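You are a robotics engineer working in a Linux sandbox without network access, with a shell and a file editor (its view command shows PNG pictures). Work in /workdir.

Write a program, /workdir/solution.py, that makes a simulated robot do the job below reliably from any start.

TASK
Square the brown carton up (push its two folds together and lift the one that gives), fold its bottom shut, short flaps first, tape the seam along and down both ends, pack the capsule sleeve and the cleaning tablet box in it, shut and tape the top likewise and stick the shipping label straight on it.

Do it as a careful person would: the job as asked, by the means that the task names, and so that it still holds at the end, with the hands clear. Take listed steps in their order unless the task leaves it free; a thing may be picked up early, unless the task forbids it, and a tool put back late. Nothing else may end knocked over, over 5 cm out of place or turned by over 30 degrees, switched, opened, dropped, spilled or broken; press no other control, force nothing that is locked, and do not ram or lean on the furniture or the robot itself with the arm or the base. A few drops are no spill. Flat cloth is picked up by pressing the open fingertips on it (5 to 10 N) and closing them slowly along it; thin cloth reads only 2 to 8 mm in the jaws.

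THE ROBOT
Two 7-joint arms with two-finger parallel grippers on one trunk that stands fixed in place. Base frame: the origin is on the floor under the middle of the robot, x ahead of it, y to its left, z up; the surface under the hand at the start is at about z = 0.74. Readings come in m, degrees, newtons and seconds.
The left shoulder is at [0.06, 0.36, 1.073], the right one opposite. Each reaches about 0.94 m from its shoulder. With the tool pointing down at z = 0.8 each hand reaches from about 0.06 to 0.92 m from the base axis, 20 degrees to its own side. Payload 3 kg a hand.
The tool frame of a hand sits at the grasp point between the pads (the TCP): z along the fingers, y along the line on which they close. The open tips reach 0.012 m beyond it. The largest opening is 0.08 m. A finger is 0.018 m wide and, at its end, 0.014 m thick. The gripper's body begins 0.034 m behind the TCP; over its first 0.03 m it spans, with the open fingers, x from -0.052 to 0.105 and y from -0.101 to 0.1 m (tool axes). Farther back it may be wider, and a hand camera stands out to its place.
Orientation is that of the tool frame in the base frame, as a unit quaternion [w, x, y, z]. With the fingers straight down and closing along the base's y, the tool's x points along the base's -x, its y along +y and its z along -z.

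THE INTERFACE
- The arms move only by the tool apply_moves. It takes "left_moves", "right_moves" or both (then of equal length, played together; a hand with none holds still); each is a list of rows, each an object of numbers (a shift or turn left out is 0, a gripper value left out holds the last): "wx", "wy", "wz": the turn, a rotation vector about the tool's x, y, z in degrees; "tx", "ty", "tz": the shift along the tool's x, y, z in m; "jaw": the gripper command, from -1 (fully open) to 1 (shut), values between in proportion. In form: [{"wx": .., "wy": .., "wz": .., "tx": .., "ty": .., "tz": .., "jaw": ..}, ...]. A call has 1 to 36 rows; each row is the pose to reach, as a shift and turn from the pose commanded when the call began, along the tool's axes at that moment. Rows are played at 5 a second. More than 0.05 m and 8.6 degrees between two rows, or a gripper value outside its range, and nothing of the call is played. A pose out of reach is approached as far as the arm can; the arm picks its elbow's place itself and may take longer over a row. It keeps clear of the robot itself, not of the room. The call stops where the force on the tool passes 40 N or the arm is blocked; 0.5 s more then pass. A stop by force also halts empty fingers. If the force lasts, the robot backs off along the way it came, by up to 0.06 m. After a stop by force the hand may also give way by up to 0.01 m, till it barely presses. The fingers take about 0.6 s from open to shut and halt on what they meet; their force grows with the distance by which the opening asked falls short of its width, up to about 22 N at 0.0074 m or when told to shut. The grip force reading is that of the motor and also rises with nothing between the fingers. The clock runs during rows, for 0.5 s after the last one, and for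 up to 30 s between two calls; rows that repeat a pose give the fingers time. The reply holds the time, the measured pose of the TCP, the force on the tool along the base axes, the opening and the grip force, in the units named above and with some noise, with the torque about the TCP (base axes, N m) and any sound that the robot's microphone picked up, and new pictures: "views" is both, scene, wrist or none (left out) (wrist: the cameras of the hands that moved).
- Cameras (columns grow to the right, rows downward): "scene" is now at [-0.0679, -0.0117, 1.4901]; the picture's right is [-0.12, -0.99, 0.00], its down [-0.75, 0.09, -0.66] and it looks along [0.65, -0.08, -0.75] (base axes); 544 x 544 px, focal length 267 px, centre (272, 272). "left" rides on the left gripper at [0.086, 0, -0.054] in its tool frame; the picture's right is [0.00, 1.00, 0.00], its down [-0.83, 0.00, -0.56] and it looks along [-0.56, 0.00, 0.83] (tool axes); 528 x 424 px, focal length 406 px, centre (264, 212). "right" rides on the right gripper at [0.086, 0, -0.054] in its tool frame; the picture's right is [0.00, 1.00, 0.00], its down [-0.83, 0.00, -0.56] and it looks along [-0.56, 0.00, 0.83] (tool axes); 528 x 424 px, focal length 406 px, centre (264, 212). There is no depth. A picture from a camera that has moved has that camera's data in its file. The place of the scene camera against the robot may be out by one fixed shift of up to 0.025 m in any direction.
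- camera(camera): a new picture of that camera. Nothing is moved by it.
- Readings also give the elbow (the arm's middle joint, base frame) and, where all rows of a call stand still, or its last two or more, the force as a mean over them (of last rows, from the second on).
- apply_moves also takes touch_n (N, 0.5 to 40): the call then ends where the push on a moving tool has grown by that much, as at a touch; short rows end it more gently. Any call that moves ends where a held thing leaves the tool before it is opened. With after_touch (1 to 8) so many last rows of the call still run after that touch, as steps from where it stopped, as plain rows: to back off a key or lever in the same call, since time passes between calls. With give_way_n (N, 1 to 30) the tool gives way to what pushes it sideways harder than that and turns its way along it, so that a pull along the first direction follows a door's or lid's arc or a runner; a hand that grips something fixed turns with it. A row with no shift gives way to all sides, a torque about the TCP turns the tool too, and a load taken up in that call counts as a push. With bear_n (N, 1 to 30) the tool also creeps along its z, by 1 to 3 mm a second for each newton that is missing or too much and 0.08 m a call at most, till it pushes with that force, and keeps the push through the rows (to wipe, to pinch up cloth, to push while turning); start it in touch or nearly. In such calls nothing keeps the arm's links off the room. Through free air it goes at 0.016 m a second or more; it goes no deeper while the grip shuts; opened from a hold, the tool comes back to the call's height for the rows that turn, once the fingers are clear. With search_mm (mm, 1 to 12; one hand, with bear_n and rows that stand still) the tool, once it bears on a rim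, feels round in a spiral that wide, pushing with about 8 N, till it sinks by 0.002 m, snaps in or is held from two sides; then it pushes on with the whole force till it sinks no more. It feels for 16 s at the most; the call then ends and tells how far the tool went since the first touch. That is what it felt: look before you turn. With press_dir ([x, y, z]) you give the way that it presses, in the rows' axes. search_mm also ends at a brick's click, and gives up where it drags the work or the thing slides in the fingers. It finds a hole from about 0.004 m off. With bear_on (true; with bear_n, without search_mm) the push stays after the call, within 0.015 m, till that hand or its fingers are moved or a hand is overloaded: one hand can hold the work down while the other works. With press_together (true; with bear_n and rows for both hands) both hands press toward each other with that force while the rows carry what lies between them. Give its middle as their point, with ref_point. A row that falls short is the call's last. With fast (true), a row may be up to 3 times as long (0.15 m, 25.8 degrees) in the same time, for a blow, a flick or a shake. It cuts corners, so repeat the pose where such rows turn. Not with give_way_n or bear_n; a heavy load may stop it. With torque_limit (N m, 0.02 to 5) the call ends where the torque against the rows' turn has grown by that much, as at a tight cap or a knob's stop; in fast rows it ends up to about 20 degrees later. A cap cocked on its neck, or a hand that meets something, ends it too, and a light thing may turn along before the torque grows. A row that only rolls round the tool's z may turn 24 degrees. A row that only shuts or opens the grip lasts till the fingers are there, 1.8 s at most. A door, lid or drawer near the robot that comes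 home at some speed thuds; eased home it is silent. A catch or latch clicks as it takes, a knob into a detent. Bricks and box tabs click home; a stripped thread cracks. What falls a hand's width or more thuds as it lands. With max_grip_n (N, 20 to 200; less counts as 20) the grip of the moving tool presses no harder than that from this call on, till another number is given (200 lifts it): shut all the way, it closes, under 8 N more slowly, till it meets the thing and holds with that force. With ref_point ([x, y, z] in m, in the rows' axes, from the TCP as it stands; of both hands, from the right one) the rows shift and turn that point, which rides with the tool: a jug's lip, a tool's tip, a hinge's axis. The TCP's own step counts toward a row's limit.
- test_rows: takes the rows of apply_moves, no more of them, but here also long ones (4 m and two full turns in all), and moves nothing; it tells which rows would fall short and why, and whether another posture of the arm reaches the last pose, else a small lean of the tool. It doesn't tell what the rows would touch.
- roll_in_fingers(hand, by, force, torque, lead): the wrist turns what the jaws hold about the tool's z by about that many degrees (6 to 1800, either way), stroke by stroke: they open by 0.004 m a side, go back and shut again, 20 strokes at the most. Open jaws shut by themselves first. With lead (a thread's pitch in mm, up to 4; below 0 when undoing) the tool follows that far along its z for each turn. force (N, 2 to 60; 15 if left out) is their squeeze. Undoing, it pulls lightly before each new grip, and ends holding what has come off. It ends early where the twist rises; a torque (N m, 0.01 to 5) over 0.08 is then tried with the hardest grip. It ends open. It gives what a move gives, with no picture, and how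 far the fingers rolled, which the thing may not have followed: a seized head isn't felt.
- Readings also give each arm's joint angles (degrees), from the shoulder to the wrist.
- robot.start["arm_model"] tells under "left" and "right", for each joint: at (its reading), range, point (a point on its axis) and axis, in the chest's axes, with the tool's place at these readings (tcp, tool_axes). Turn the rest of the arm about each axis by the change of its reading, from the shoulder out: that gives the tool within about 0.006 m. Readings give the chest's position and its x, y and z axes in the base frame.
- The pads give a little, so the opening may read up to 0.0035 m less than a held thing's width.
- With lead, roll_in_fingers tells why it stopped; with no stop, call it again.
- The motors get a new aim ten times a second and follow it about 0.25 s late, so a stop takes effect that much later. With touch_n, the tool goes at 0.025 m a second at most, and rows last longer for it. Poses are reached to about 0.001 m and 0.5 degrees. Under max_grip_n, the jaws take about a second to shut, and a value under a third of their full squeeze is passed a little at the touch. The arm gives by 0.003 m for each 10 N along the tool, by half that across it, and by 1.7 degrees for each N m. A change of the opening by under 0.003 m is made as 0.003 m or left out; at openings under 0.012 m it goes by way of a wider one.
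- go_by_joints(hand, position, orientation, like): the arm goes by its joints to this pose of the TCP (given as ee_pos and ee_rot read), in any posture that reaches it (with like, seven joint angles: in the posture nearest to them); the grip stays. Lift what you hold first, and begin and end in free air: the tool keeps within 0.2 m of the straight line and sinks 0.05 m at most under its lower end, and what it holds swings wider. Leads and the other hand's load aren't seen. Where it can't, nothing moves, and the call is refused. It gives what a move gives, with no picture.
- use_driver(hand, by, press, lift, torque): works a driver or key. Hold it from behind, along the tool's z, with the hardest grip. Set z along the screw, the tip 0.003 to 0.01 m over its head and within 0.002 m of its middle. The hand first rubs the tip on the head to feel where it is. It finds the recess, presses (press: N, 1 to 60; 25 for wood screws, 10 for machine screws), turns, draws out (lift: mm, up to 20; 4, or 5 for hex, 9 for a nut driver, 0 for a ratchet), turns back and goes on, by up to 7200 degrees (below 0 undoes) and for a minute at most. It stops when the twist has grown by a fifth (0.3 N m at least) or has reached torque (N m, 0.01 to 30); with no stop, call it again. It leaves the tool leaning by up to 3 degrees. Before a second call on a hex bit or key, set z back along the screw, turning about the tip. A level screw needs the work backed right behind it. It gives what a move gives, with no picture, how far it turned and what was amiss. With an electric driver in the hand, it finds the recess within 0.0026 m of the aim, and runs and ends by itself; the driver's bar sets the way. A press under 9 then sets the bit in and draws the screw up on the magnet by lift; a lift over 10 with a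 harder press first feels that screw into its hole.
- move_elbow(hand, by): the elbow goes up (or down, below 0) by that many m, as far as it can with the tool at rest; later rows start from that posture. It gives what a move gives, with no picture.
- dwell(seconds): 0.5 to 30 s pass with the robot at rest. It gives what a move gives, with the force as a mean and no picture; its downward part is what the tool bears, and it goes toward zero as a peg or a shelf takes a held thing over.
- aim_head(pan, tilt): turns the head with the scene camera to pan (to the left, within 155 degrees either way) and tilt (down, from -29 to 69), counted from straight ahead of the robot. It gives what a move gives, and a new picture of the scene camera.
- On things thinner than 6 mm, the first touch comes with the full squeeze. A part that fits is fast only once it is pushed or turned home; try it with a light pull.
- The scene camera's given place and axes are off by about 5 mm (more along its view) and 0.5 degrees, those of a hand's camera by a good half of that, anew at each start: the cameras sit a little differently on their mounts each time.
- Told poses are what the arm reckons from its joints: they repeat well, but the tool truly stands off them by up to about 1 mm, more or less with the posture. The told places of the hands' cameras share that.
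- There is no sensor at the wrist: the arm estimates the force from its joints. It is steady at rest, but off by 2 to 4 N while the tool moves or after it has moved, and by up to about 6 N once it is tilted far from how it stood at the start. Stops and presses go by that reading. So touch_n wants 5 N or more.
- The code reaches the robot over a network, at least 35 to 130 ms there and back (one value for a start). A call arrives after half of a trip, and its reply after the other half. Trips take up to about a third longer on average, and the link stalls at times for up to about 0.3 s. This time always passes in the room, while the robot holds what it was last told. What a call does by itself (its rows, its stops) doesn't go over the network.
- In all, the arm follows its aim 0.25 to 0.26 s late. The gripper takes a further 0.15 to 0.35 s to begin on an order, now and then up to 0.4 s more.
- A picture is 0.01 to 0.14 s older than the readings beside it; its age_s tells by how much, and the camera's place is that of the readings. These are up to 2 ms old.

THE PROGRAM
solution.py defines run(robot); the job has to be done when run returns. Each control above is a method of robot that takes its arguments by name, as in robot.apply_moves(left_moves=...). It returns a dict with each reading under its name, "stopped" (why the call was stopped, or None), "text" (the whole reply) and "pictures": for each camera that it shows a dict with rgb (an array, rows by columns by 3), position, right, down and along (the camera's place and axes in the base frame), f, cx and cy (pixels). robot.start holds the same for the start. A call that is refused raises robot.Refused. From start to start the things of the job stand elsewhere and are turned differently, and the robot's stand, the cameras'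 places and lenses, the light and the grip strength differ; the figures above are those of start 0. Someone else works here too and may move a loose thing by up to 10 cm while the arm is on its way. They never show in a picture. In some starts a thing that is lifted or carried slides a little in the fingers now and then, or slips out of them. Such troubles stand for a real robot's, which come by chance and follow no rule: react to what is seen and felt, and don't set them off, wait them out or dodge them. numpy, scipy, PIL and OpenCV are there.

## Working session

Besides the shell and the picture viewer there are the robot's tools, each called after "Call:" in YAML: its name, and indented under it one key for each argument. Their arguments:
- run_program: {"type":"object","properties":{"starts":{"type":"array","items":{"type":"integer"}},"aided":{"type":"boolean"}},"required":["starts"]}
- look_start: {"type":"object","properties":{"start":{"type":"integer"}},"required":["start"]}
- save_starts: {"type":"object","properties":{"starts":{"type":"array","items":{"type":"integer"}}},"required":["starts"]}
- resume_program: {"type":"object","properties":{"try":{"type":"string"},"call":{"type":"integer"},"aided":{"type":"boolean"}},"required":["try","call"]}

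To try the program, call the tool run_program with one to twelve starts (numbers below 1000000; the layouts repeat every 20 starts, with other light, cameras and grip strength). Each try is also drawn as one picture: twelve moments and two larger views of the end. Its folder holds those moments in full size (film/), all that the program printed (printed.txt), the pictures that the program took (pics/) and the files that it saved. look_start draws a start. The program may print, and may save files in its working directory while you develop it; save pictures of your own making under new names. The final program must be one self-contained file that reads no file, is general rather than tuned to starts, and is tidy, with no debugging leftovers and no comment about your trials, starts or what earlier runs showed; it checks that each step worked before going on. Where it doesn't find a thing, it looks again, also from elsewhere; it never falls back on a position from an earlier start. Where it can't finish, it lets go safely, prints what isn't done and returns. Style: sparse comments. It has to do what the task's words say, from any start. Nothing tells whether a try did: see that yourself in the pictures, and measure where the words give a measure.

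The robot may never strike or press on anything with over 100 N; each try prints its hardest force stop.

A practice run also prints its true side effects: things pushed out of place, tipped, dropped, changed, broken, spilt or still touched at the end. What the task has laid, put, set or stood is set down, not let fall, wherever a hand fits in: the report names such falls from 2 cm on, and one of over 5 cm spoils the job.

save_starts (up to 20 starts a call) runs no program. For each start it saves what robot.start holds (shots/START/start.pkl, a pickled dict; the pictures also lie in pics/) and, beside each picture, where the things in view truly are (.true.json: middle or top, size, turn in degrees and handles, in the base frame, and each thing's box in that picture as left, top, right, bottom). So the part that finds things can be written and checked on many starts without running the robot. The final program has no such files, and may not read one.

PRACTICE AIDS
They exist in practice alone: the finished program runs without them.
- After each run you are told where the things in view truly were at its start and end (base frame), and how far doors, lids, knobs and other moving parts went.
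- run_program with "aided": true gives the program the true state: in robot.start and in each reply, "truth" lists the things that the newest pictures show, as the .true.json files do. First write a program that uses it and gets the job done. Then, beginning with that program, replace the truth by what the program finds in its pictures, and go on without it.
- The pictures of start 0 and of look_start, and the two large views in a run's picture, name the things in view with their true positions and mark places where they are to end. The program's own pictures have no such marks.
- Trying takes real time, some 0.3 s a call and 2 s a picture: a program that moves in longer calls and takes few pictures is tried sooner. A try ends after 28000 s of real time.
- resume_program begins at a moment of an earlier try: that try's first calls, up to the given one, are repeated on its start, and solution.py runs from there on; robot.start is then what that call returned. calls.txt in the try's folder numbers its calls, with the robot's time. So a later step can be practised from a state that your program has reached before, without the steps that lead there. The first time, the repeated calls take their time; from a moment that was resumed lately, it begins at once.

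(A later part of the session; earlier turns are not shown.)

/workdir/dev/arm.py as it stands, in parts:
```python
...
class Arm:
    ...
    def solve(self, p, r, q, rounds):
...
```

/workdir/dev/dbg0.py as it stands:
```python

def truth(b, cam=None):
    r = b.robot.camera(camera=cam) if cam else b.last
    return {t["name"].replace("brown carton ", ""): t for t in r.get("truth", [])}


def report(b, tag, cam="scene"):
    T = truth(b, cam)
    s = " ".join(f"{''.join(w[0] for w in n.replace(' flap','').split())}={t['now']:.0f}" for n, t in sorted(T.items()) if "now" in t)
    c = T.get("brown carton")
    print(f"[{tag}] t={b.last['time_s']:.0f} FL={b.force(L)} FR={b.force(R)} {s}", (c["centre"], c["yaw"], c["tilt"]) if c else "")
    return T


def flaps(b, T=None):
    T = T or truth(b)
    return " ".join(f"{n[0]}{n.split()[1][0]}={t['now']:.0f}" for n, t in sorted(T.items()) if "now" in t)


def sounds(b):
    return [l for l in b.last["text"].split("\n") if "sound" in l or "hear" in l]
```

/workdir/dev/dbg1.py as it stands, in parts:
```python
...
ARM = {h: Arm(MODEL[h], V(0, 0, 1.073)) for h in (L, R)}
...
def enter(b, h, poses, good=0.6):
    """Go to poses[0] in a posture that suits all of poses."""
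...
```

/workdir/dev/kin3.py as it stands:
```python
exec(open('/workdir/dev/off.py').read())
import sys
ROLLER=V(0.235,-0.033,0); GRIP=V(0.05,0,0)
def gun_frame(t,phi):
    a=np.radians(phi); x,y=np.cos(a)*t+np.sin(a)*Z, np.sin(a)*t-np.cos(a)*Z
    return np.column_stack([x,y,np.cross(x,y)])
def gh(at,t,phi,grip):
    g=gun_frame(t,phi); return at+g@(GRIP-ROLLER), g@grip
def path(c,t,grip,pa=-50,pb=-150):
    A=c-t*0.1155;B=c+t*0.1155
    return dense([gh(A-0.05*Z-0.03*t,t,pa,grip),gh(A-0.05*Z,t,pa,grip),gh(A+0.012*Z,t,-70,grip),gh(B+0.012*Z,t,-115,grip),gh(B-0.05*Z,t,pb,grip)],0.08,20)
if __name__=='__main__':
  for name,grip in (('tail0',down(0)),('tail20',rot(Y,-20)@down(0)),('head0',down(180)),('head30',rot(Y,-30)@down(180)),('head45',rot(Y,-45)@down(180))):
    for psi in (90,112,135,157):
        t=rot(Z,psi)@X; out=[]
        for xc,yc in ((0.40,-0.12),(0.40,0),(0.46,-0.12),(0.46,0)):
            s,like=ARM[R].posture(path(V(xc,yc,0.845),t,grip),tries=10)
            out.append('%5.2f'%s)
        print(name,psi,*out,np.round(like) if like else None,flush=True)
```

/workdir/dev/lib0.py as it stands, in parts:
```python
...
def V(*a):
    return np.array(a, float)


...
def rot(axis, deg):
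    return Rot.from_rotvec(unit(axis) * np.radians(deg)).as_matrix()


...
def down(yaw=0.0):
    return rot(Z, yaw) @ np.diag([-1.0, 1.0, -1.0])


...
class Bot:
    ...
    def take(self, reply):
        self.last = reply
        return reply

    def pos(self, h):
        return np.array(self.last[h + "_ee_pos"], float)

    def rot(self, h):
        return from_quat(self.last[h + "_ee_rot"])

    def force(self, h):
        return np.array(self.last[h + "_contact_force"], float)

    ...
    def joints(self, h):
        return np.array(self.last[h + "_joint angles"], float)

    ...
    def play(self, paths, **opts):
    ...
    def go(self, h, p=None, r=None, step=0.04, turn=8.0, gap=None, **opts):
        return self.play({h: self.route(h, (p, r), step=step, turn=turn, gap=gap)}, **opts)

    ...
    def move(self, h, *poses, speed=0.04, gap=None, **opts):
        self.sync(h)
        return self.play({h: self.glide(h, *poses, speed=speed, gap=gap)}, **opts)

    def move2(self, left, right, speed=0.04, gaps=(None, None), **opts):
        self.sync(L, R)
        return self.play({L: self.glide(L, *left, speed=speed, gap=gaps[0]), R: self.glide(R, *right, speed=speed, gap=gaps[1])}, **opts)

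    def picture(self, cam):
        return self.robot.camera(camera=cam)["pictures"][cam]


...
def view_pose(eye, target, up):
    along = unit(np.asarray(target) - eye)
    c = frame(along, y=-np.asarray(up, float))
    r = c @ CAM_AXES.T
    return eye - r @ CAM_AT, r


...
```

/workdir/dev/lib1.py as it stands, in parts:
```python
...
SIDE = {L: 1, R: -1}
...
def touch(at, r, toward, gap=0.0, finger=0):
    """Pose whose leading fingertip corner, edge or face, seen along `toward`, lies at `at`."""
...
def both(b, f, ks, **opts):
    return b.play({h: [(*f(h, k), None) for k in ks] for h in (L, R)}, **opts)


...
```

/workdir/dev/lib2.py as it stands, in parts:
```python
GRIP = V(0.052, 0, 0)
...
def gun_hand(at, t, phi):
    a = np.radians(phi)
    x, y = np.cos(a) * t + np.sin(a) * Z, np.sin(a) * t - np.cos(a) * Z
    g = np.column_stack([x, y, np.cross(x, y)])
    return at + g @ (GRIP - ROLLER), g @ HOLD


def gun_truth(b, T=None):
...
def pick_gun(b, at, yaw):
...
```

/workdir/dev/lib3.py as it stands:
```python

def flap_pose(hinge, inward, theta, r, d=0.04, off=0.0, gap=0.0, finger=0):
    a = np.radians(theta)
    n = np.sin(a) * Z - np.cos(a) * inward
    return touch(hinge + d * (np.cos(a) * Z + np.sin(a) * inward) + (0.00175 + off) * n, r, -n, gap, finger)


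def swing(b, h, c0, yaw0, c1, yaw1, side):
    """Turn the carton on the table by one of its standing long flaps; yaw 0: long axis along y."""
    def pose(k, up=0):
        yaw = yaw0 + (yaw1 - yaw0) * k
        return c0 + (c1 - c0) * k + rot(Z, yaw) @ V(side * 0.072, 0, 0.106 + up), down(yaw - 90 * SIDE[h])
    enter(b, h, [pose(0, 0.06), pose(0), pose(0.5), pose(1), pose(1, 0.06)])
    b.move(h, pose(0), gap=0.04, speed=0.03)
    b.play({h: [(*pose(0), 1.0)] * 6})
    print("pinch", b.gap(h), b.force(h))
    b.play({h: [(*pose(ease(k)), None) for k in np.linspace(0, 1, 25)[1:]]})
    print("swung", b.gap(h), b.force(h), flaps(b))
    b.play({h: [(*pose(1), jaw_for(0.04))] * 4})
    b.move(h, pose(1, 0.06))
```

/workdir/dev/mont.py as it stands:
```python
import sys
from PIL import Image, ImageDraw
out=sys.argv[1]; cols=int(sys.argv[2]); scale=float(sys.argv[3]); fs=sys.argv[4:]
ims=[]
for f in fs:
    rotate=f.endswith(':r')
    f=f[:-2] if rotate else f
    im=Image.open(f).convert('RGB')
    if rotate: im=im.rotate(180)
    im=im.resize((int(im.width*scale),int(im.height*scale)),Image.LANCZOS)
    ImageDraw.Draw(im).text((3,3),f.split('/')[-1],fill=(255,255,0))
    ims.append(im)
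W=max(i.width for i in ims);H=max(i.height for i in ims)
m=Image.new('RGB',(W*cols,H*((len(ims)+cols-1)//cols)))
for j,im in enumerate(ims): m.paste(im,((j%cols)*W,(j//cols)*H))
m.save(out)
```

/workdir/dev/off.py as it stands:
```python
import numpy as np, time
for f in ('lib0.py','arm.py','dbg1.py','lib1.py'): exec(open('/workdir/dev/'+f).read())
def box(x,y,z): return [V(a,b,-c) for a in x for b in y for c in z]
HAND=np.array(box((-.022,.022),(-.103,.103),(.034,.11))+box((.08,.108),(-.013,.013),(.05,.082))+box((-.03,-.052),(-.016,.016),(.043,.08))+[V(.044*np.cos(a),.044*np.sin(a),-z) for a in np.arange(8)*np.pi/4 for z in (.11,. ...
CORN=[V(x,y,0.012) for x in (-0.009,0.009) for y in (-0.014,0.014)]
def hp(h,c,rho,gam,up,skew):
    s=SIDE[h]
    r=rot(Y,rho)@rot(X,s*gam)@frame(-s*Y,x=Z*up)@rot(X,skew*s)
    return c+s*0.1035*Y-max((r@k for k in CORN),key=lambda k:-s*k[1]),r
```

Call:
resume_program:
  try: "025_start14"
  call: 43
  aided: true

```text
start 14: the program ran to its end; ended at 275 s after 35 calls; force stops 0; side effects: order carton back bottom is still touched; order carton front bottom is still touched; picture: runs/040_start14/film.png
truly, at the start (base frame, m): capsule sleeve middle [0.65, -0.02, 0.76], turned -87.0 degrees; brown carton inside top [0.4, -0.05, 0.813], turned -90.0 degrees; cleaning tablet box middle [0.61, -0.207, 0.757], turned 77.0 degrees; shipping label middle [0.595, 0.21, 0.815], turned -90.0 degrees; long dark post middle [0.615, 0.405, 0.832], turned -90.0 degrees; label feeder middle [0.621, 0.21, 0.777], turned -90.0 degrees; long dark post middle [0.615, 0.455, 0.832], turned -90.0 degrees; short pale post middle [0.615, 0.505, 0.818], turned -90.0 degrees; brown carton back top flap middle [0.531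, -0.19, 0.751], turned to 0.0 degrees (shut 90.0, open 0.0); post rack middle [0.615, 0.48, 0.758], turned -90.0 degrees; brown carton back wall middle [0.445, -0.19, 0.751], turned to 178.0 degrees (shut 90.0, open 0.0); short pale post middle [0.615, 0.555, 0.818], turned -90.0 degrees; red tape gun middle [0.509, -0.426, 0.769], turned 10.0 degrees; brown carton back bottom flap middle [0.359, -0.19, 0.751], turned to 0.0 degrees (shut 90.0, open 0.0); brown carton front top flap middle [0.531, -0.05, 0.742], turned to 0.0 degrees (shut 90.0, open 0.0); brown carton left top flap middle [0.527, -0.02, 0.748], turned to 0.0 degrees (shut 90.0, open 0.0)
truly, at the end (base frame, m): brown carton middle [0.46, -0.111, 0.861], turned 0.0 degrees; brown carton inside top [0.46, -0.04, 0.906], turned 0.0 degrees; cleaning tablet box middle [0.61, -0.207, 0.757], turned 77.0 degrees; shipping label middle [0.595, 0.21, 0.815], turned -90.0 degrees; brown carton front bottom flap middle [0.46, -0.076, 0.915], turned to 85.2 degrees (shut 90.0, open 0.0); brown carton back bottom flap middle [0.46, -0.003, 0.916], turned to 84.4 degrees (shut 90.0, open 0.0); brown carton right bottom flap middle [0.526, -0.04, 0.909], turned to 89.3 degrees (shut 90.0, open 0.0); brown carton left bottom flap middle [0.394, -0.04, 0.909], turned to 89.3 degrees (shut 90.0, open 0.0); brown carton right wall middle [0.562, -0.039, 0.861], turned to 89.9 degrees (shut 90.0, open 0.0); brown carton left wall middle [0.358, -0.04, 0.861], turned to 89.9 degrees (shut 90.0, open 0.0); brown carton right top flap middle [0.562, -0.04, 0.779], turned to 0.0 degrees (shut 90.0, open 0.0); brown carton left top flap middle [0.358, -0.04, 0.779], turned to -0.0 degrees (shut 90.0, open 0.0); label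 feeder middle [0.621, 0.21, 0.777], turned -90.0 degrees; leaflet middle [0.819, -0.12, 0.873], turned -90.0 degrees; red tape gun middle [0.509, -0.426, 0.769], turned 10.0 degrees
truly, parts that move: brown carton back top flap turns from 90 (shut) to 0 (open) degrees: 0 at the start, 0 to 0 on the way, 0 at the end; brown carton back wall turns from 90 (shut) to 0 (open) degrees: 178 at the start, 89.9 to 178 on the way, 90.1 at the end; brown carton back bottom flap turns from 90 (shut) to 0 (open) degrees: 0 at the start, 0 to 84.4 on the way, 84.4 at the end; brown carton front top flap turns from 90 (shut) to 0 (open) degrees: 0 at the start, -0.2 to 1.3 on the way, 0.4 at the end; brown carton left top flap turns from 90 (shut) to 0 (open) degrees: 0 at the start, 0 to 0 on the way, -0 at the end; brown carton right bottom flap turns from 90 (shut) to 0 (open) degrees: 0 at the start, 0 to 134.3 on the way, 89.3 at the end; brown carton left bottom flap turns from 90 (shut) to 0 (open) degrees: -0 at the start, -0 to 134.3 on the way, 89.3 at the end; brown carton right wall turns from 90 (shut) to 0 (open) degrees: 90.1 at the start, 87.2 to 90.1 on the way, 89.9 at the end
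enter left rows 0.84
enter right rows 0.81
hold [-1. -3.  2.] [-1.  2.  4.] bb=0 bw=90 fb=0 ft=1 lb=131 lt=-0 lw=90 rb=133 rt=0 rw=90
back [ 0. -0. -3.] [ 0.  1. -0.] bb=0 bw=91 fb=0 ft=1 lb=79 lt=-0 lw=89 rb=80 rt=0 rw=89
cycled [ 1. -2. -3.] [-0.  1.  0.] bb=0 bw=92 fb=0 ft=1 lb=79 lt=-0 lw=88 rb=80 rt=0 rw=88
hold [ 2. -5.  2.] [-1.  3.  3.] bb=0 bw=92 fb=0 ft=1 lb=134 lt=-0 lw=88 rb=134 rt=0 rw=88
back [ 0. -1. -2.] [-0.  2.  1.] bb=0 bw=92 fb=0 ft=1 lb=81 lt=-0 lw=88 rb=81 rt=0 rw=88
enter right rows 0.93
pinch 0.0032 [-0.2 -1.2  1.7]
swung 0.0034 [ 0.  -1.2  2.1] bb=0 bw=93 fb=0 ft=-0 lb=81 lt=-0 lw=87 rb=81 rt=0 rw=87
enter right rows 0.99
enter left rows 0.99
12 [-0.  4.  2.] [-1. -5.  2.] bb=10 bw=92 fb=10 ft=0 lb=81 lt=-0 lw=88 rb=81 rt=0 rw=88
20 [1. 5. 4.] [-0. -9.  4.] bb=16 bw=91 fb=16 ft=0 lb=81 lt=-0 lw=89 rb=81 rt=0 rw=89
26 [-0.  9.  5.] [  0. -11.   5.] bb=20 bw=90 fb=20 ft=0 lb=81 lt=-0 lw=90 rb=81 rt=0 rw=90
32 [-0. 14.  8.] [  1. -17.   8.] bb=22 bw=90 fb=22 ft=0 lb=82 lt=-0 lw=90 rb=82 rt=0 rw=90
38 [-2. 20. 11.] [  2. -21.   9.] bb=26 bw=90 fb=26 ft=0 lb=83 lt=-0 lw=90 rb=83 rt=0 rw=90
45 [0. 6. 5.] [ 4. -7.  6.] bb=41 bw=90 fb=41 ft=0 lb=86 lt=-0 lw=90 rb=86 rt=0 rw=90
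60 [-1.  6.  1.] [ 1. -8.  3.] bb=57 bw=90 fb=58 ft=1 lb=88 lt=-0 lw=90 rb=87 rt=0 rw=90
75 [1. 5. 2.] [-1. -8.  7.] bb=71 bw=90 fb=72 ft=1 lb=88 lt=-0 lw=90 rb=88 rt=0 rw=90
88 [2. 2. 4.] [ 0. -4.  7.] bb=84 bw=90 fb=85 ft=0 lb=89 lt=-0 lw=90 rb=89 rt=0 rw=90
[end] t=275 FL=[0.  6.2 3.8] FR=[ 0.6 -4.7  7.4] bb=84 fb=85 lb=89 lt=-0 lw=90 rb=89 rt=0 rw=90 ([0.46, -0.111, 0.861], 0.0, 90)
```

```bash
cd /workdir/dev
cat > kin4.py <<'E'
exec(open('/workdir/dev/kin3.py').read().split("if __name__")[0])
A=ARM[R]
for name,grip,j7 in (('tail18',rot(Y,-18)@down(0),0),('head24',rot(Y,-24)@down(180),-180)):
    for at,yaw in (((0.34,-0.33),0),((0.34,-0.45),10),((0.42,-0.459),10),((0.49,-0.52),-9)):
        for up in (0,0.15):
            p=V(*at,0.769+up)+rot(Z,yaw)@GRIP; r=rot(Z,yaw)@grip
            q,miss,pts,jac=A.solve(p,r,np.radians([0,5,0,150,0,20,j7]),60)
            print(name,at,up,np.degrees(q).round(),round(miss,4),np.linalg.svd(jac,compute_uv=False)[-1].round(3))
for name,grip,j7 in (('tail18',rot(Y,-18)@down(0),90),('head24',rot(Y,-24)@down(180),-90)):
  for psi,c in ((180,V(0.46,-0.04,0.914)),(180,V(0.40,-0.04,0.845)),(160,V(0.40,-0.04,0.845))):
    t=rot(Z,psi)@X
    q=np.radians([0,45,0,90,90,70,j7]); print(name,psi,c)
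    for i,(p,r) in enumerate(path(c,t,grip,-75,-145)):
        q,miss,pts,jac=A.solve(p,r,q,60)
        if i%2==0 or miss>1e-3: print('  ',p.round(2),np.degrees(q).round(),round(miss,4),np.linalg.svd(jac,compute_uv=False)[-1].round(3),pts[3].round(2))
E
python3 kin4.py
```

```text
tail18 (0.34, -0.33) 0 [ 16.  23. -10. 171.  -3. -32.  10.] 0.0001 0.087
tail18 (0.34, -0.33) 0.15 [  3. -27.   3. 174.  -1.  10.   7.] 0.062 0.086
tail18 (0.34, -0.45) 0 [-43.  24.  21. 170.  -4. -27. -31.] 0.0 0.077
tail18 (0.34, -0.45) 0.15 [ -3. -25. -12. 174.  12.  12. -37.] 0.0287 0.075
tail18 (0.42, -0.459) 0 [-38.  26.  21. 158.  -1. -17. -30.] 0.0 0.074
tail18 (0.42, -0.459) 0.15 [  1. -10. -11. 162.  23.  12. -43.] 0.0 0.049
tail18 (0.49, -0.52) 0 [-29.  30.   9. 143.   2. -10. -15.] 0.0 0.073
tail18 (0.49, -0.52) 0.15 [ -9.   3.  -9. 147.  15.  12. -23.] 0.0001 0.051
head24 (0.34, -0.33) 0 [  16.   28.   -8.  173.    0.  -33. -171.] 0.0715 0.093
head24 (0.34, -0.33) 0.15 [   1.  -28.    4.  174.   -5.    1. -170.] 0.107 0.073
head24 (0.34, -0.45) 0 [ -44.   28.   18.  170.  -11.  -33. -209.] 0.0255 0.082
head24 (0.34, -0.45) 0.15 [   6.  -27.  -31.  174.   -7.    4. -207.] 0.0679 0.072
head24 (0.42, -0.459) 0 [ -43.   29.   22.  159.   -6.  -26. -209.] 0.0002 0.084
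head24 (0.42, -0.459) 0.15 [  36.  -14.  -53.  166.    0.    2. -209.] 0.0002 0.039
head24 (0.49, -0.52) 0 [ -33.   32.   11.  145.   -1.  -19. -194.] 0.0 0.08
head24 (0.49, -0.52) 0.15 [ -44.    4.   27.  150.   23.    3. -209.] 0.0092 0.029
tail18 180 [ 0.46  -0.04   0.914]
   [ 0.69 -0.04  1.03] [10. 29.  4. 98. 79. 72. 72.] 0.0 0.135 [ 0.28 -0.32  1.31]
   [ 0.67 -0.04  1.09] [10. 24.  4. 99. 78. 74. 81.] 0.0 0.137 [ 0.26 -0.32  1.33]
   [ 0.52 -0.04  1.1 ] [ 13.  -3.   7. 133.  88.  65.  56.] 0.0002 0.154 [ 0.12 -0.34  1.39]
   [ 0.37 -0.04  1.1 ] [ 19. -31.  12. 159. 102.  56.  39.] 0.0 0.13 [-0.03 -0.37  1.39]
   [ 0.25 -0.04  1.05] [ 37. -48.  20. 174. 134.  44.   5.] 0.0334 0.094 [-0.1  -0.45  1.34]
   [ 0.21 -0.04  1.  ] [ 50. -44.  17. 174. 159.  45. -32.] 0.1109 0.099 [-0.06 -0.47  1.35]
tail18 180 [ 0.4   -0.04   0.845]
   [ 0.63 -0.04  0.97] [ 10.  27.   5. 111.  84.  69.  60.] 0.0001 0.147 [ 0.27 -0.31  1.32]
   [ 0.61 -0.04  1.02] [ 10.  20.   5. 114.  82.  71.  70.] 0.0 0.15 [ 0.24 -0.32  1.34]
   [ 0.46 -0.04  1.03] [ 13.  -4.   9. 144.  95.  63.  45.] 0.0002 0.15 [ 0.12 -0.33  1.39]
   [ 0.31 -0.04  1.03] [ 22. -32.  17. 169. 115.  56.  28.] 0.0 0.115 [-0.04 -0.38  1.38]
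   [ 0.24 -0.04  1.04] [ 43. -47.  15. 174. 130.  41.  19.] 0.0439 0.091 [-0.08 -0.46  1.35]
   [ 0.19 -0.04  0.98] [ 57. -42.  11. 174. 157.  41. -20.] 0.108 0.096 [-0.04 -0.48  1.36]
   [ 0.15 -0.04  0.93] [ 93. -34. -39. 174. 164.  55. -73.] 0.1642 0.098 [ 0.12 -0.48  1.37]
tail18 160 [ 0.4   -0.04   0.845]
   [ 0.61 -0.12  0.97] [  6.  16.   5. 127. 100.  60.  53.] 0.0 0.146 [ 0.23 -0.33  1.35]
   [ 0.6  -0.11  1.02] [  6.   9.   5. 130.  97.  60.  64.] 0.0 0.147 [ 0.19 -0.34  1.37]
   [ 0.46 -0.06  1.03] [ 14. -12.  13. 152. 118.  49.  40.] 0.0 0.12 [ 0.07 -0.34  1.4 ]
   [ 0.32 -0.01  1.03] [ 26. -31.  30. 164. 151.  36.  18.] 0.0 0.094 [-0.05 -0.37  1.38]
   [0.25 0.02 1.04] [ 17. -50.  61. 166. 164.  32.  29.] 0.0046 0.096 [-0.17 -0.35  1.31]
   [0.21 0.03 0.98] [ 18. -99. 111. 165. 164.  32.  82.] 0.02 0.108 [-0.26 -0.38  0.99]
   [0.17 0.04 0.93] [ 24. -99. 124. 155. 164.  16.  81.] 0.0511 0.115 [-0.25 -0.42  0.98]
head24 180 [ 0.46  -0.04   0.914]
   [ 0.69 -0.04  1.03] [  12.   29.    2.   96.   74.   71. -104.] 0.0 0.131 [ 0.28 -0.31  1.31]
   [ 0.67 -0.04  1.09] [ 12.  24.   2.  97.  72.  74. -95.] 0.0 0.132 [ 0.26 -0.32  1.33]
   [ 0.52 -0.04  1.1 ] [  16.   -4.    5.  132.   82.   61. -119.] 0.0002 0.148 [ 0.12 -0.34  1.39]
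   [ 0.37 -0.04  1.1 ] [  23.  -32.   12.  158.   97.   49. -136.] 0.0 0.118 [-0.04 -0.38  1.38]
   [ 0.25 -0.04  1.05] [  36.  -50.   27.  174.  136.   36. -170.] 0.014 0.085 [-0.12 -0.44  1.33]
   [ 0.21 -0.04  1.  ] [  39.  -50.   43.  174.  164.   40. -198.] 0.0936 0.093 [-0.13 -0.44  1.32]
head24 180 [ 0.4   -0.04   0.845]
   [ 0.63 -0.04  0.97] [  13.   26.    4.  110.   78.   66. -116.] 0.0 0.144 [ 0.27 -0.31  1.32]
   [ 0.61 -0.04  1.02] [  12.   20.    4.  112.   76.   69. -106.] 0.0 0.147 [ 0.24 -0.32  1.34]
   [ 0.46 -0.04  1.03] [  16.   -5.    8.  143.   90.   58. -131.] 0.0 0.142 [ 0.11 -0.33  1.4 ]
   [ 0.31 -0.04  1.03] [  26.  -34.   17.  168.  113.   47. -148.] 0.0 0.104 [-0.05 -0.39  1.38]
   [ 0.24 -0.04  1.04] [  43.  -48.   21.  174.  129.   34. -154.] 0.0229 0.081 [-0.09 -0.46  1.34]
   [ 0.19 -0.04  0.98] [  48.  -44.   29.  174.  163.   35. -191.] 0.0797 0.09 [-0.08 -0.46  1.35]
   [ 0.15 -0.04  0.93] [  46.  -45.   69.  174.  164.   46. -209.] 0.2849 0.089 [-0.14 -0.45  1.32]
head24 160 [ 0.4   -0.04   0.845]
   [ 0.61 -0.12  0.97] [   9.   15.    3.  126.   94.   56. -121.] 0.0 0.14 [ 0.22 -0.33  1.36]
   [ 0.6  -0.11  1.02] [   9.    8.    3.  128.   90.   57. -110.] 0.0 0.143 [ 0.18 -0.34  1.37]
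   [ 0.46 -0.06  1.03] [  18.  -13.   12.  151.  112.   42. -134.] 0.0 0.109 [ 0.06 -0.34  1.4 ]
   [ 0.32 -0.01  1.03] [  27.  -30.   30.  161.  149.   27. -159.] 0.0 0.083 [-0.05 -0.37  1.38]
   [0.21 0.03 0.98] [  12.  -83.  100.  162.  164.   24. -115.] 0.0002 0.111 [-0.27 -0.35  1.1 ]
```

```bash
cd /workdir/dev
sed -i 's/^HOLD = .*/HOLD = rot(Y, -17.5) @ down(0)/; s/^GRIP = .*/GRIP = V(0.05, 0, 0)/' lib2.py
cat > e1.py <<'E'

def run(robot):
    b = Bot(robot)
    c = V(0.46, -0.04, 0.861)
    G = 0.06
    def long(h, a, off=0):
        s = SIDE[h]
        return flap_pose(c + V(0, s * 0.072, 0.051), -s * Y, a, rot(X, -s * 30) @ down(-90 * s), 0.042, off, G)
    def st(tag):
        print(tag, b.force(L).round(), b.force(R).round(), flaps(b))
    both(b, long, [90, 92, 94, 95])
    st("shut")
    b.take(robot.dwell(seconds=25))
    both(b, long, np.arange(92, 35, -5))
    st("free")
    b.move2([(b.pos(L) + V(0, 0.05, 0.1), None)], [(b.pos(R) + V(0, -0.1, 0.1), None)])
    pick_gun(b, V(0.42, -0.459, 0.769), 10)
    b.move(R, (b.pos(R) + V(0.05, 0, 0.15), None))
    def hold(up):
        return touch(c + V(-0.07, 0, 0.0528 + up), rot(Y, -10) @ down(0), -Z, 0.036)
    enter(b, L, [hold(0.1), hold(0)])
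    b.move(L, hold(0.05), gap=0.036)
    f = b.force(L)
    for up in (0.03, 0.01, 0.003, 0, -0.002):
        b.go(L, *hold(up), step=0.004)
        print(up, (b.force(L) - f).round(), flaps(b))
    t = -X
    A = c - 0.1145 * t + 0.0528 * Z
    b.move(R, gun_hand(A - 0.03 * t + 0.05 * Z - 0.15 * Y, t, -85), gun_hand(A - 0.03 * t + 0.05 * Z, t, -85), gun_hand(A - 0.01 * t - 0.055 * Z, t, -85))
    print(gun_truth(b, report(b, "ready")), b.joints(R))
E
../mk.sh lib0.py arm.py dbg0.py dbg1.py lib1.py lib2.py lib3.py e1.py; tail -2 ../runs/040_start14/calls.txt
```

```text
ok
77 274.8 s apply_moves
78 274.9 s camera
```

Call:
resume_program:
  try: "040_start14"
  call: 78
  aided: true

```text
start 14: the program ran to its end; ended at 340 s after 21 calls; force stops 0; side effects: order carton back bottom is still touched; order carton front bottom is still touched; tape gun is still touched; picture: runs/041_start14/film.png
truly, at the start (base frame, m): capsule sleeve middle [0.65, -0.02, 0.76], turned -87.0 degrees; brown carton inside top [0.4, -0.05, 0.813], turned -90.0 degrees; cleaning tablet box middle [0.61, -0.207, 0.757], turned 77.0 degrees; shipping label middle [0.595, 0.21, 0.815], turned -90.0 degrees; long dark post middle [0.615, 0.405, 0.832], turned -90.0 degrees; label feeder middle [0.621, 0.21, 0.777], turned -90.0 degrees; long dark post middle [0.615, 0.455, 0.832], turned -90.0 degrees; short pale post middle [0.615, 0.505, 0.818], turned -90.0 degrees; brown carton back top flap middle [0.531, -0.19, 0.751], turned to 0.0 degrees (shut 90.0, open 0.0); post rack middle [0.615, 0.48, 0.758], turned -90.0 degrees; brown carton back wall middle [0.445, -0.19, 0.751], turned to 178.0 degrees (shut 90.0, open 0.0); short pale post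 middle [0.615, 0.555, 0.818], turned -90.0 degrees; red tape gun middle [0.509, -0.426, 0.769], turned 10.0 degrees; brown carton back bottom flap middle [0.359, -0.19, 0.751], turned to 0.0 degrees (shut 90.0, open 0.0); brown carton front top flap middle [0.531, -0.05, 0.742], turned to 0.0 degrees (shut 90.0, open 0.0); brown carton left top flap middle [0.527, -0.02, 0.748], turned to 0.0 degrees (shut 90.0, open 0.0)
truly, at the end (base frame, m): brown carton middle [0.454, -0.103, 0.861], turned 0.0 degrees; shipping label middle [0.595, 0.21, 0.815], turned -90.0 degrees; brown carton left bottom flap middle [0.389, -0.032, 0.908], turned to 89.7 degrees (shut 90.0, open 0.0); brown carton front bottom flap middle [0.454, -0.068, 0.912], turned to 89.9 degrees (shut 90.0, open 0.0); red tape gun middle [0.646, -0.04, 0.994], turned 178.0 degrees; brown carton back bottom flap middle [0.457, 0.005, 0.912], turned to 90.0 degrees (shut 90.0, open 0.0); brown carton left wall middle [0.354, -0.031, 0.861], turned to 88.9 degrees (shut 90.0, open 0.0); brown carton right bottom flap middle [0.522, -0.031, 0.908], turned to 89.7 degrees (shut 90.0, open 0.0); brown carton left top flap middle [0.354, -0.031, 0.779], turned to -0.0 degrees (shut 90.0, open 0.0); brown carton right wall middle [0.557, -0.032, 0.861], turned to 88.9 degrees (shut 90.0, open 0.0); brown carton right top flap middle [0.557, -0.032, 0.779], turned to 0.0 degrees (shut 90.0, open 0.0); leaflet middle [0.819, -0.12, 0.873], turned -90.0 degrees; label feeder middle [0.621, 0.21, 0.777], turned -90.0 degrees
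truly, parts that move: brown carton back top flap turns from 90 (shut) to 0 (open) degrees: 0 at the start, 0 to 0 on the way, 0 at the end; brown carton back wall turns from 90 (shut) to 0 (open) degrees: 178 at the start, 89.9 to 178 on the way, 90.1 at the end; brown carton back bottom flap turns from 90 (shut) to 0 (open) degrees: 0 at the start, 0 to 90.3 on the way, 90 at the end; brown carton front top flap turns from 90 (shut) to 0 (open) degrees: 0 at the start, -0.2 to 1.3 on the way, 0.4 at the end; brown carton left top flap turns from 90 (shut) to 0 (open) degrees: 0 at the start, 0 to 0 on the way, -0 at the end; brown carton right bottom flap turns from 90 (shut) to 0 (open) degrees: 0 at the start, 0 to 134.3 on the way, 89.7 at the end; brown carton left bottom flap turns from 90 (shut) to 0 (open) degrees: -0 at the start, -0 to 134.3 on the way, 89.7 at the end; brown carton right wall turns from 90 (shut) to 0 (open) degrees: 90.1 at the start, 87.2 to 90.1 on the way, 88.9 at the end
shut [-2.  8. 14.] [ 2. -6. 16.] bb=90 fb=90 lb=90 lt=-0 lw=89 rb=90 rt=0 rw=89
free [-2.  3.  0.] [-0. -2.  3.] bb=53 fb=53 lb=88 lt=-0 lw=89 rb=88 rt=0 rw=89
enter right joints 0.60 > 0.38 [ 52. -50. -74. 155. -65.  44.  19.]
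at [ 0.  -0.3  2.7] [  90.4  -47.9 -124.7  145.  -108.2   24.1   48.6]
grip 0.022 27.4 [ 0.3 -0.2  2.7] sag -0.3 yaw -0.1 handle [-50.   1.  -0.]
lifted 0.022 [-1.3  0.3 -2.1] [-0.23, 0.15, -0.27] sag -0.3 yaw 0.2 handle [-51.   1.  -0.]
enter left rows 1.27
0.03 [-2. -1.  3.] bb=64 fb=56 lb=88 lt=-0 lw=89 rb=88 rt=0 rw=89
0.01 [-2. -1.  7.] bb=80 fb=75 lb=89 lt=-0 lw=89 rb=89 rt=0 rw=89
0.003 [-0. -1.  8.] bb=85 fb=83 lb=89 lt=-0 lw=89 rb=89 rt=0 rw=89
0 [-3. -1. 10.] bb=88 fb=87 lb=90 lt=-0 lw=89 rb=90 rt=0 rw=89
-0.002 [-3. -2. 10.] bb=90 fb=90 lb=90 lt=-0 lw=89 rb=90 rt=0 rw=89
[ready] t=340 FL=[-2.6 -0.8  9.2] FR=[-0.6 -1.9 -1.7] bb=90 fb=90 lb=90 lt=-0 lw=89 rb=90 rt=0 rw=89 ([0.454, -0.103, 0.861], 0.0, 90)
sag 0.0 yaw 0.2 handle [-50.  -0.  -0.] [ 134.1  -47.7 -105.5  115.    44.6   36.1   71.5]
```

```bash
cd /workdir/dev; cat > e1.py <<'E'

def run(robot):
    b = Bot(robot)
    c = V(0.4555, -0.0315, 0.861)
    t = -X
    E = c - 0.1035 * t + 0.0528 * Z
    phi = -85
    def st(tag):
        T = truth(b)
        print(tag, (b.force(L) - fl).round(), (b.force(R) - f0).round(), (np.array(b.last["right_ft_torque"]) - m0).round(2), flaps(b)[:12], (T.get("left bottom flap") or {}).get("pivot"), gun_truth(b), sounds(b))
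    b.go(R, *gun_hand(E - 0.02 * t - 0.055 * Z, t, phi), step=0.005)
    f0, m0, fl = b.force(R), np.array(b.last["right_ft_torque"]), b.force(L)
    for o in (0.013, 0.010, 0.008, 0.006):
        b.go(R, *gun_hand(E - o * t - 0.055 * Z, t, phi), step=0.002)
        st(o)
    for z in (-0.03, 0.0):
        b.go(R, *gun_hand(E - o * t + z * Z, t, phi), step=0.004)
        st(z)
    b.play({R: [(*gun_hand(E - o * np.cos(a) * t + 0.0095 * np.sin(a) * Z, t, phi), None) for a in np.radians([15, 30, 45, 60, 75, 90])]})
    st("edge")
    for s in (0.03, 0.06):
        b.go(R, *gun_hand(E + s * t + 0.0095 * Z, t, phi), step=0.004)
        st(s)
    b.go(L, b.cmd[L][0] + V(0, 0, 0.02), step=0.004)
    st("left up")
    b.move(L, (b.pos(L) + V(0, 0.05, 0.08), None), view_pose(V(0.56, 0.2, 1.02), V(0.52, -0.03, 0.9), (0, 0, -1)))
    st("left away")
    b.picture(L)
E
../mk.sh lib0.py arm.py dbg0.py dbg1.py lib1.py lib2.py lib3.py e1.py; tail -1 ../runs/041_start14/calls.txt
```

```text
ok
99 340.2 s camera
```

Call:
resume_program:
  try: "041_start14"
  call: 99
  aided: true

```text
start 14: the program ran to its end; ended at 363 s after 13 calls; force stops 0; side effects: tape gun is still touched; picture: runs/042_start14/film.png
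truly, at the start (base frame, m): capsule sleeve middle [0.65, -0.02, 0.76], turned -87.0 degrees; brown carton inside top [0.4, -0.05, 0.813], turned -90.0 degrees; cleaning tablet box middle [0.61, -0.207, 0.757], turned 77.0 degrees; shipping label middle [0.595, 0.21, 0.815], turned -90.0 degrees; long dark post middle [0.615, 0.405, 0.832], turned -90.0 degrees; label feeder middle [0.621, 0.21, 0.777], turned -90.0 degrees; long dark post middle [0.615, 0.455, 0.832], turned -90.0 degrees; short pale post middle [0.615, 0.505, 0.818], turned -90.0 degrees; brown carton back top flap middle [0.531, -0.19, 0.751], turned to 0.0 degrees (shut 90.0, open 0.0); post rack middle [0.615, 0.48, 0.758], turned -90.0 degrees; brown carton back wall middle [0.445, -0.19, 0.751], turned to 178.0 degrees (shut 90.0, open 0.0); short pale post middle [0.615, 0.555, 0.818], turned -90.0 degrees; red tape gun middle [0.509, -0.426, 0.769], turned 10.0 degrees; brown carton back bottom flap middle [0.359, -0.19, 0.751], turned to 0.0 degrees (shut 90.0, open 0.0); brown carton front top flap middle [0.531, -0.05, 0.742], turned to 0.0 degrees (shut 90.0, open 0.0); brown carton left top flap middle [0.527, -0.02, 0.748], turned to 0.0 degrees (shut 90.0, open 0.0)
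truly, at the end (base frame, m): brown carton middle [0.454, -0.103, 0.861], turned 0.0 degrees; capsule sleeve middle [0.65, -0.02, 0.76], turned -87.0 degrees; brown carton inside top [0.454, -0.031, 0.906], turned 0.0 degrees; cleaning tablet box middle [0.61, -0.207, 0.757], turned 77.0 degrees; shipping label middle [0.595, 0.21, 0.815], turned -90.0 degrees; red tape gun middle [0.56, -0.031, 1.061], turned 179.0 degrees; brown carton back bottom flap middle [0.457, 0.005, 0.912], turned to 90.3 degrees (shut 90.0, open 0.0); brown carton right bottom flap middle [0.521, -0.031, 0.908], turned to 90.0 degrees (shut 90.0, open 0.0); brown carton back wall middle [0.457, 0.041, 0.861], turned to 91.1 degrees (shut 90.0, open 0.0); brown carton right wall middle [0.557, -0.031, 0.861], turned to 88.9 degrees (shut 90.0, open 0.0); brown carton front bottom flap middle [0.454, -0.067, 0.912], turned to 90.3 degrees (shut 90.0, open 0.0); brown carton left bottom flap middle [0.389, -0.031, 0.908], turned to 90.0 degrees (shut 90.0, open 0.0); brown carton back top flap middle [0.457, 0.04, 0.775], turned to 2.2 degrees (shut 90.0, open 0.0); brown carton right top flap middle [0.557, -0.031, 0.779], turned to 0.0 degrees (shut 90.0, open 0.0); label feeder middle [0.621, 0.21, 0.777], turned -90.0 degrees; brown carton left wall middle [0.353, -0.03, 0.861], turned to 88.9 degrees (shut 90.0, open 0.0)
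truly, parts that move: brown carton back top flap turns from 90 (shut) to 0 (open) degrees: 0 at the start, 0 to 2.2 on the way, 2.2 at the end; brown carton back wall turns from 90 (shut) to 0 (open) degrees: 178 at the start, 90.1 to 178 on the way, 91.1 at the end; brown carton back bottom flap turns from 90 (shut) to 0 (open) degrees: 0 at the start, 0 to 90.3 on the way, 90.3 at the end; brown carton front top flap turns from 90 (shut) to 0 (open) degrees: 0 at the start, 0 to 0 on the way, 0 at the end; brown carton left top flap turns from 90 (shut) to 0 (open) degrees: 0 at the start, 0 to 0 on the way, -0 at the end; brown carton front bottom flap turns from 90 (shut) to 0 (open) degrees: 85.2 at the start, 53 to 90.3 on the way, 90.3 at the end; brown carton left bottom flap turns from 90 (shut) to 0 (open) degrees: 89.3 at the start, 87.8 to 90 on the way, 90 at the end; brown carton left wall turns from 90 (shut) to 0 (open) degrees: 89.9 at the start, 88.9 to 89.9 on the way, 88.9 at the end
0.013 [-0.  0.  0.] [-0.  1.  0.] [-0.06 -0.22 -0.1 ] bb=90 bw=91  None sag 0.7 yaw 0.3 handle [-49.  -0.   1.] []
0.01 [-0.  0.  0.] [2. 0. 0.] [-0.03 -0.66  0.  ] bb=90 bw=91  None sag 0.1 yaw 0.3 handle [-49.  -1.   0.] []
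0.008 [-1.  1.  0.] [ 4. -0.  1.] [-0.09 -0.78 -0.02] bb=90 bw=91  None sag 0.8 yaw 0.1 handle [-49.  -0.   1.] []
0.006 [-1.  0.  0.] [ 4. -0.  1.] [ 0.03 -0.81 -0.02] bb=90 bw=91  None sag 0.2 yaw 0.4 handle [-50.  -1.  -0.] []
-0.03 [-1.  0.  0.] [ 2. -1.  1.] [-0.18 -0.71 -0.09] bb=90 bw=91  None sag 0.2 yaw 1.2 handle [-50.  -1.   0.] ['heard: rip']
0.0 [-1. -0.  0.] [1. 0. 3.] [-0.24 -0.61 -0.24] bb=90 bw=91  None sag 0.1 yaw 1.0 handle [-49.  -1.   0.] []
edge [-1.  0. -0.] [2. 1. 6.] [-0.22 -0.32 -0.11] bb=90 bw=91  None sag -0.0 yaw 0.6 handle [-50.  -1.  -0.] ['heard: rip']
0.03 [-0.  0. -1.] [-0.  0.  9.] [-0.21  0.18 -0.15] bb=90 bw=91  None sag 0.2 yaw -0.0 handle [-50.   0.   0.] ['heard: rip']
0.06 [ 0. -0. -1.] [0. 1. 9.] [-0.26  0.29 -0.08] bb=90 bw=91  None sag 0.7 yaw -0.6 handle [-50.   0.   1.] ['heard: rip']
left up [ 2.  1. -8.] [-2.  1.  7.] [-0.27  0.24 -0.19] bb=90 bw=91  None sag 0.1 yaw 0.1 handle [-50.  -1.  -0.] []
left away [ 1.  3. -7.] [-2.  1.  5.] [-0.34  0.3  -0.23] bb=90 bw=91  None sag 0.2 yaw 0.1 handle [-50.  -1.  -0.] []
```

```bash
cd /workdir; python3 dev/mont.py pics/a.png 1 1.5 $(for f in runs/042_start14/pics/*left.png; do echo $f:r; done | tail -1)
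```

```text
(no output)
```

View /workdir/pics/a.png

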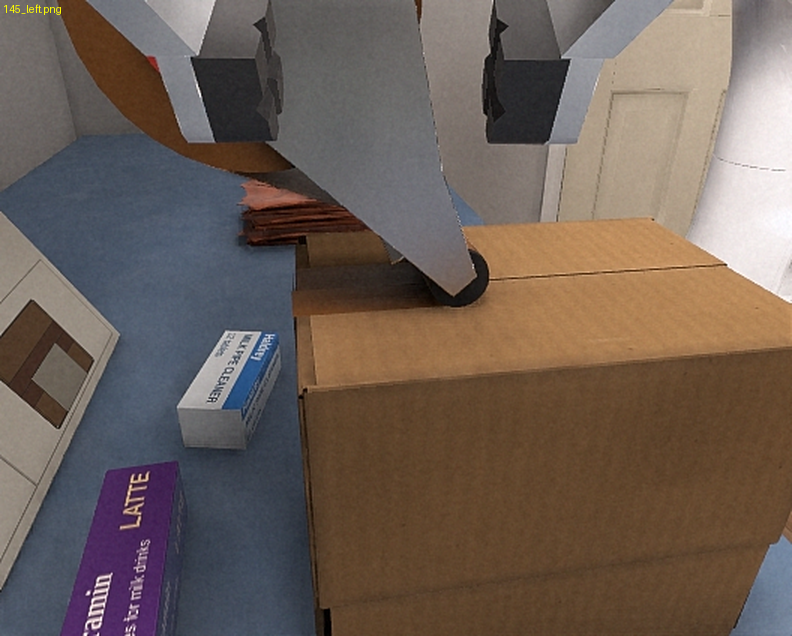

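```bash
cd /workdir/dev
cat > e1.py <<'E'

def run(robot):
    b = Bot(robot)
    c = V(0.4555, -0.0315, 0.861)
    t = -X
    E = c + 0.1035 * t + 0.0528 * Z
    phi = -85
    def st(tag):
        T = truth(b)
        print(tag, (b.force(L) - fl).round(), (b.force(R) - f0).round(), (np.array(b.last["right_ft_torque"]) - m0).round(1), flaps(b)[:5], (T.get("left bottom flap") or {}).get("pivot"), sounds(b))
    f0, m0 = V(0, -2, -2), V(0, 0, 0)
    def hold(up):
        return touch(c + V(-0.06, 0.062, 0.0528 + up), rot(X, -35) @ down(-90) @ rot(X, 6), -Z, 0.08)
    b.move(L, hold(0.06), hold(0.01), gap=0.08)
    fl = b.force(L)
    b.go(L, *hold(-0.003), step=0.002)
    st("held")
    for s in (-0.07, -0.0):
        b.go(R, *gun_hand(E + s * t + 0.0095 * Z, t, phi), step=0.006)
        st(s)
    for s in (0.02, 0.05):
        b.go(R, *gun_hand(E + s * t + 0.012 * Z, t, phi), step=0.005)
        st(s)
    b.picture(L)
    for a in (15, 30, 40, 50, 58):
        at = E + 0.052 * (np.cos(np.radians(a)) * t - np.sin(np.radians(a)) * Z) + 0.012 * (np.sin(np.radians(a)) * t + np.cos(np.radians(a)) * Z)
        b.go(R, *gun_hand(at, t, phi + max(0, a - 40)), step=0.003, turn=2)
        st(a)
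        if a in (40, 58):
            b.picture(L)
    b.go(R, *gun_hand(at + 0.02 * t, t, phi + 18), step=0.003)
    st("out")
    b.picture(L)
E
../mk.sh lib0.py arm.py dbg0.py dbg1.py lib1.py lib2.py lib3.py e1.py; tail -1 ../runs/042_start14/calls.txt
```

```text
ok
112 362.6 s camera
```

Call:
resume_program:
  try: "042_start14"
  call: 112
  aided: true

```text
start 14: the program ran to its end; ended at 390 s after 16 calls; force stops 2, the hardest at 42 N; side effects: order carton back bottom is still touched; tape gun is still touched; picture: runs/043_start14/film.png
truly, at the start (base frame, m): capsule sleeve middle [0.65, -0.02, 0.76], turned -87.0 degrees; brown carton inside top [0.4, -0.05, 0.813], turned -90.0 degrees; cleaning tablet box middle [0.61, -0.207, 0.757], turned 77.0 degrees; shipping label middle [0.595, 0.21, 0.815], turned -90.0 degrees; long dark post middle [0.615, 0.405, 0.832], turned -90.0 degrees; label feeder middle [0.621, 0.21, 0.777], turned -90.0 degrees; long dark post middle [0.615, 0.455, 0.832], turned -90.0 degrees; short pale post middle [0.615, 0.505, 0.818], turned -90.0 degrees; brown carton back top flap middle [0.531, -0.19, 0.751], turned to 0.0 degrees (shut 90.0, open 0.0); post rack middle [0.615, 0.48, 0.758], turned -90.0 degrees; brown carton back wall middle [0.445, -0.19, 0.751], turned to 178.0 degrees (shut 90.0, open 0.0); short pale post middle [0.615, 0.555, 0.818], turned -90.0 degrees; red tape gun middle [0.509, -0.426, 0.769], turned 10.0 degrees; brown carton back bottom flap middle [0.359, -0.19, 0.751], turned to 0.0 degrees (shut 90.0, open 0.0); brown carton front top flap middle [0.531, -0.05, 0.742], turned to 0.0 degrees (shut 90.0, open 0.0); brown carton left top flap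 middle [0.527, -0.02, 0.748], turned to 0.0 degrees (shut 90.0, open 0.0)
truly, at the end (base frame, m): cleaning tablet box middle [0.61, -0.207, 0.757], turned 77.0 degrees; shipping label middle [0.595, 0.21, 0.815], turned -90.0 degrees; red tape gun middle [0.402, -0.031, 1.008], turned -179.0 degrees; brown carton left bottom flap middle [0.39, -0.031, 0.908], turned to 90.0 degrees (shut 90.0, open 0.0); brown carton left wall middle [0.354, -0.03, 0.861], turned to 88.9 degrees (shut 90.0, open 0.0); brown carton back bottom flap middle [0.458, 0.005, 0.912], turned to 90.3 degrees (shut 90.0, open 0.0); brown carton back wall middle [0.458, 0.041, 0.861], turned to 91.1 degrees (shut 90.0, open 0.0); brown carton front bottom flap middle [0.455, -0.067, 0.912], turned to 90.3 degrees (shut 90.0, open 0.0); brown carton left top flap middle [0.354, -0.03, 0.779], turned to -0.0 degrees (shut 90.0, open 0.0); label feeder middle [0.621, 0.21, 0.777], turned -90.0 degrees
truly, parts that move: brown carton back top flap turns from 90 (shut) to 0 (open) degrees: 0 at the start, 0 to 2.2 on the way, 1.7 at the end; brown carton back wall turns from 90 (shut) to 0 (open) degrees: 178 at the start, 91.1 to 178 on the way, 91.1 at the end; brown carton back bottom flap turns from 90 (shut) to 0 (open) degrees: 0 at the start, 0 to 90.3 on the way, 90.3 at the end; brown carton front top flap turns from 90 (shut) to 0 (open) degrees: 0 at the start, 0 to 0 on the way, 0 at the end; brown carton left top flap turns from 90 (shut) to 0 (open) degrees: 0 at the start, 0 to 0 on the way, -0 at the end; brown carton left bottom flap turns from 90 (shut) to 0 (open) degrees: 89.7 at the start, 89.7 to 90 on the way, 90 at the end; brown carton front bottom flap turns from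 90 (shut) to 0 (open) degrees: 89.9 at the start, 89.9 to 90.3 on the way, 90.3 at the end; brown carton left wall turns from 90 (shut) to 0 (open) degrees: 88.9 at the start, 88.9 to 88.9 on the way, 88.9 at the end
held [-2.  0. 10.] [1. 1. 7.] [-0.3  0.8 -0.3] bb=90 None []
-0.07 [-1. -0.  8.] [ 2.  2. 14.] [-0.2  1.  -0.3] bb=90 None ['heard: rip, rip, rip']
-0.0 [-0.  1.  8.] [-1. -0. -0.] [-0.   0.6 -0.2] bb=90 None ['heard: rip, rip']
0.02 [-0.  0.  9.] [ 0. -0. -1.] [ 0.   0.5 -0.3] bb=90 None []
0.05 [-1. -1.  8.] [ 0. -1. -0.] [-0.2  0.4 -0.2] bb=90 None []
15 [-1. -1.  8.] [1. 0. 0.] [-0.2  0.5 -0.2] bb=90 [0.354, -0.031, 0.908] []
30 [-1. -0.  8.] [ 2. -0. -1.] [-0.1  0.3 -0. ] bb=90 [0.354, -0.031, 0.908] []
40 [-1. -0.  9.] [-1.  0.  1.] [-0.3  0.4 -0.2] bb=90 [0.354, -0.031, 0.908] []
50 [-1.  0.  8.] [ 1. -0. 27.] [-0.2  1.2 -0.1] bb=90 [0.354, -0.031, 0.908] ['heard: snap']
STOP stopped in row 8 (right hand): the force on the tool passed its limit at 42 N (the reading
58 [1. 0. 1.] [ 0. -0. 11.] [-0.3  0.8 -0.2] bb=90 [0.354, -0.03, 0.908] []
STOP stopped in row 6 (right hand): the force on the tool passed its limit at 42 N (the reading
out [ 1. -0.  1.] [1. 2. 8.] [-0.3  0.7 -0.3] bb=90 [0.354, -0.03, 0.908] []
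```

```bash
cd /workdir; python3 dev/mont.py pics/a.png 2 1 $(for f in runs/043_start14/pics/*left.png; do echo $f:r; done | tail -4)
```

```text
(no output)
```

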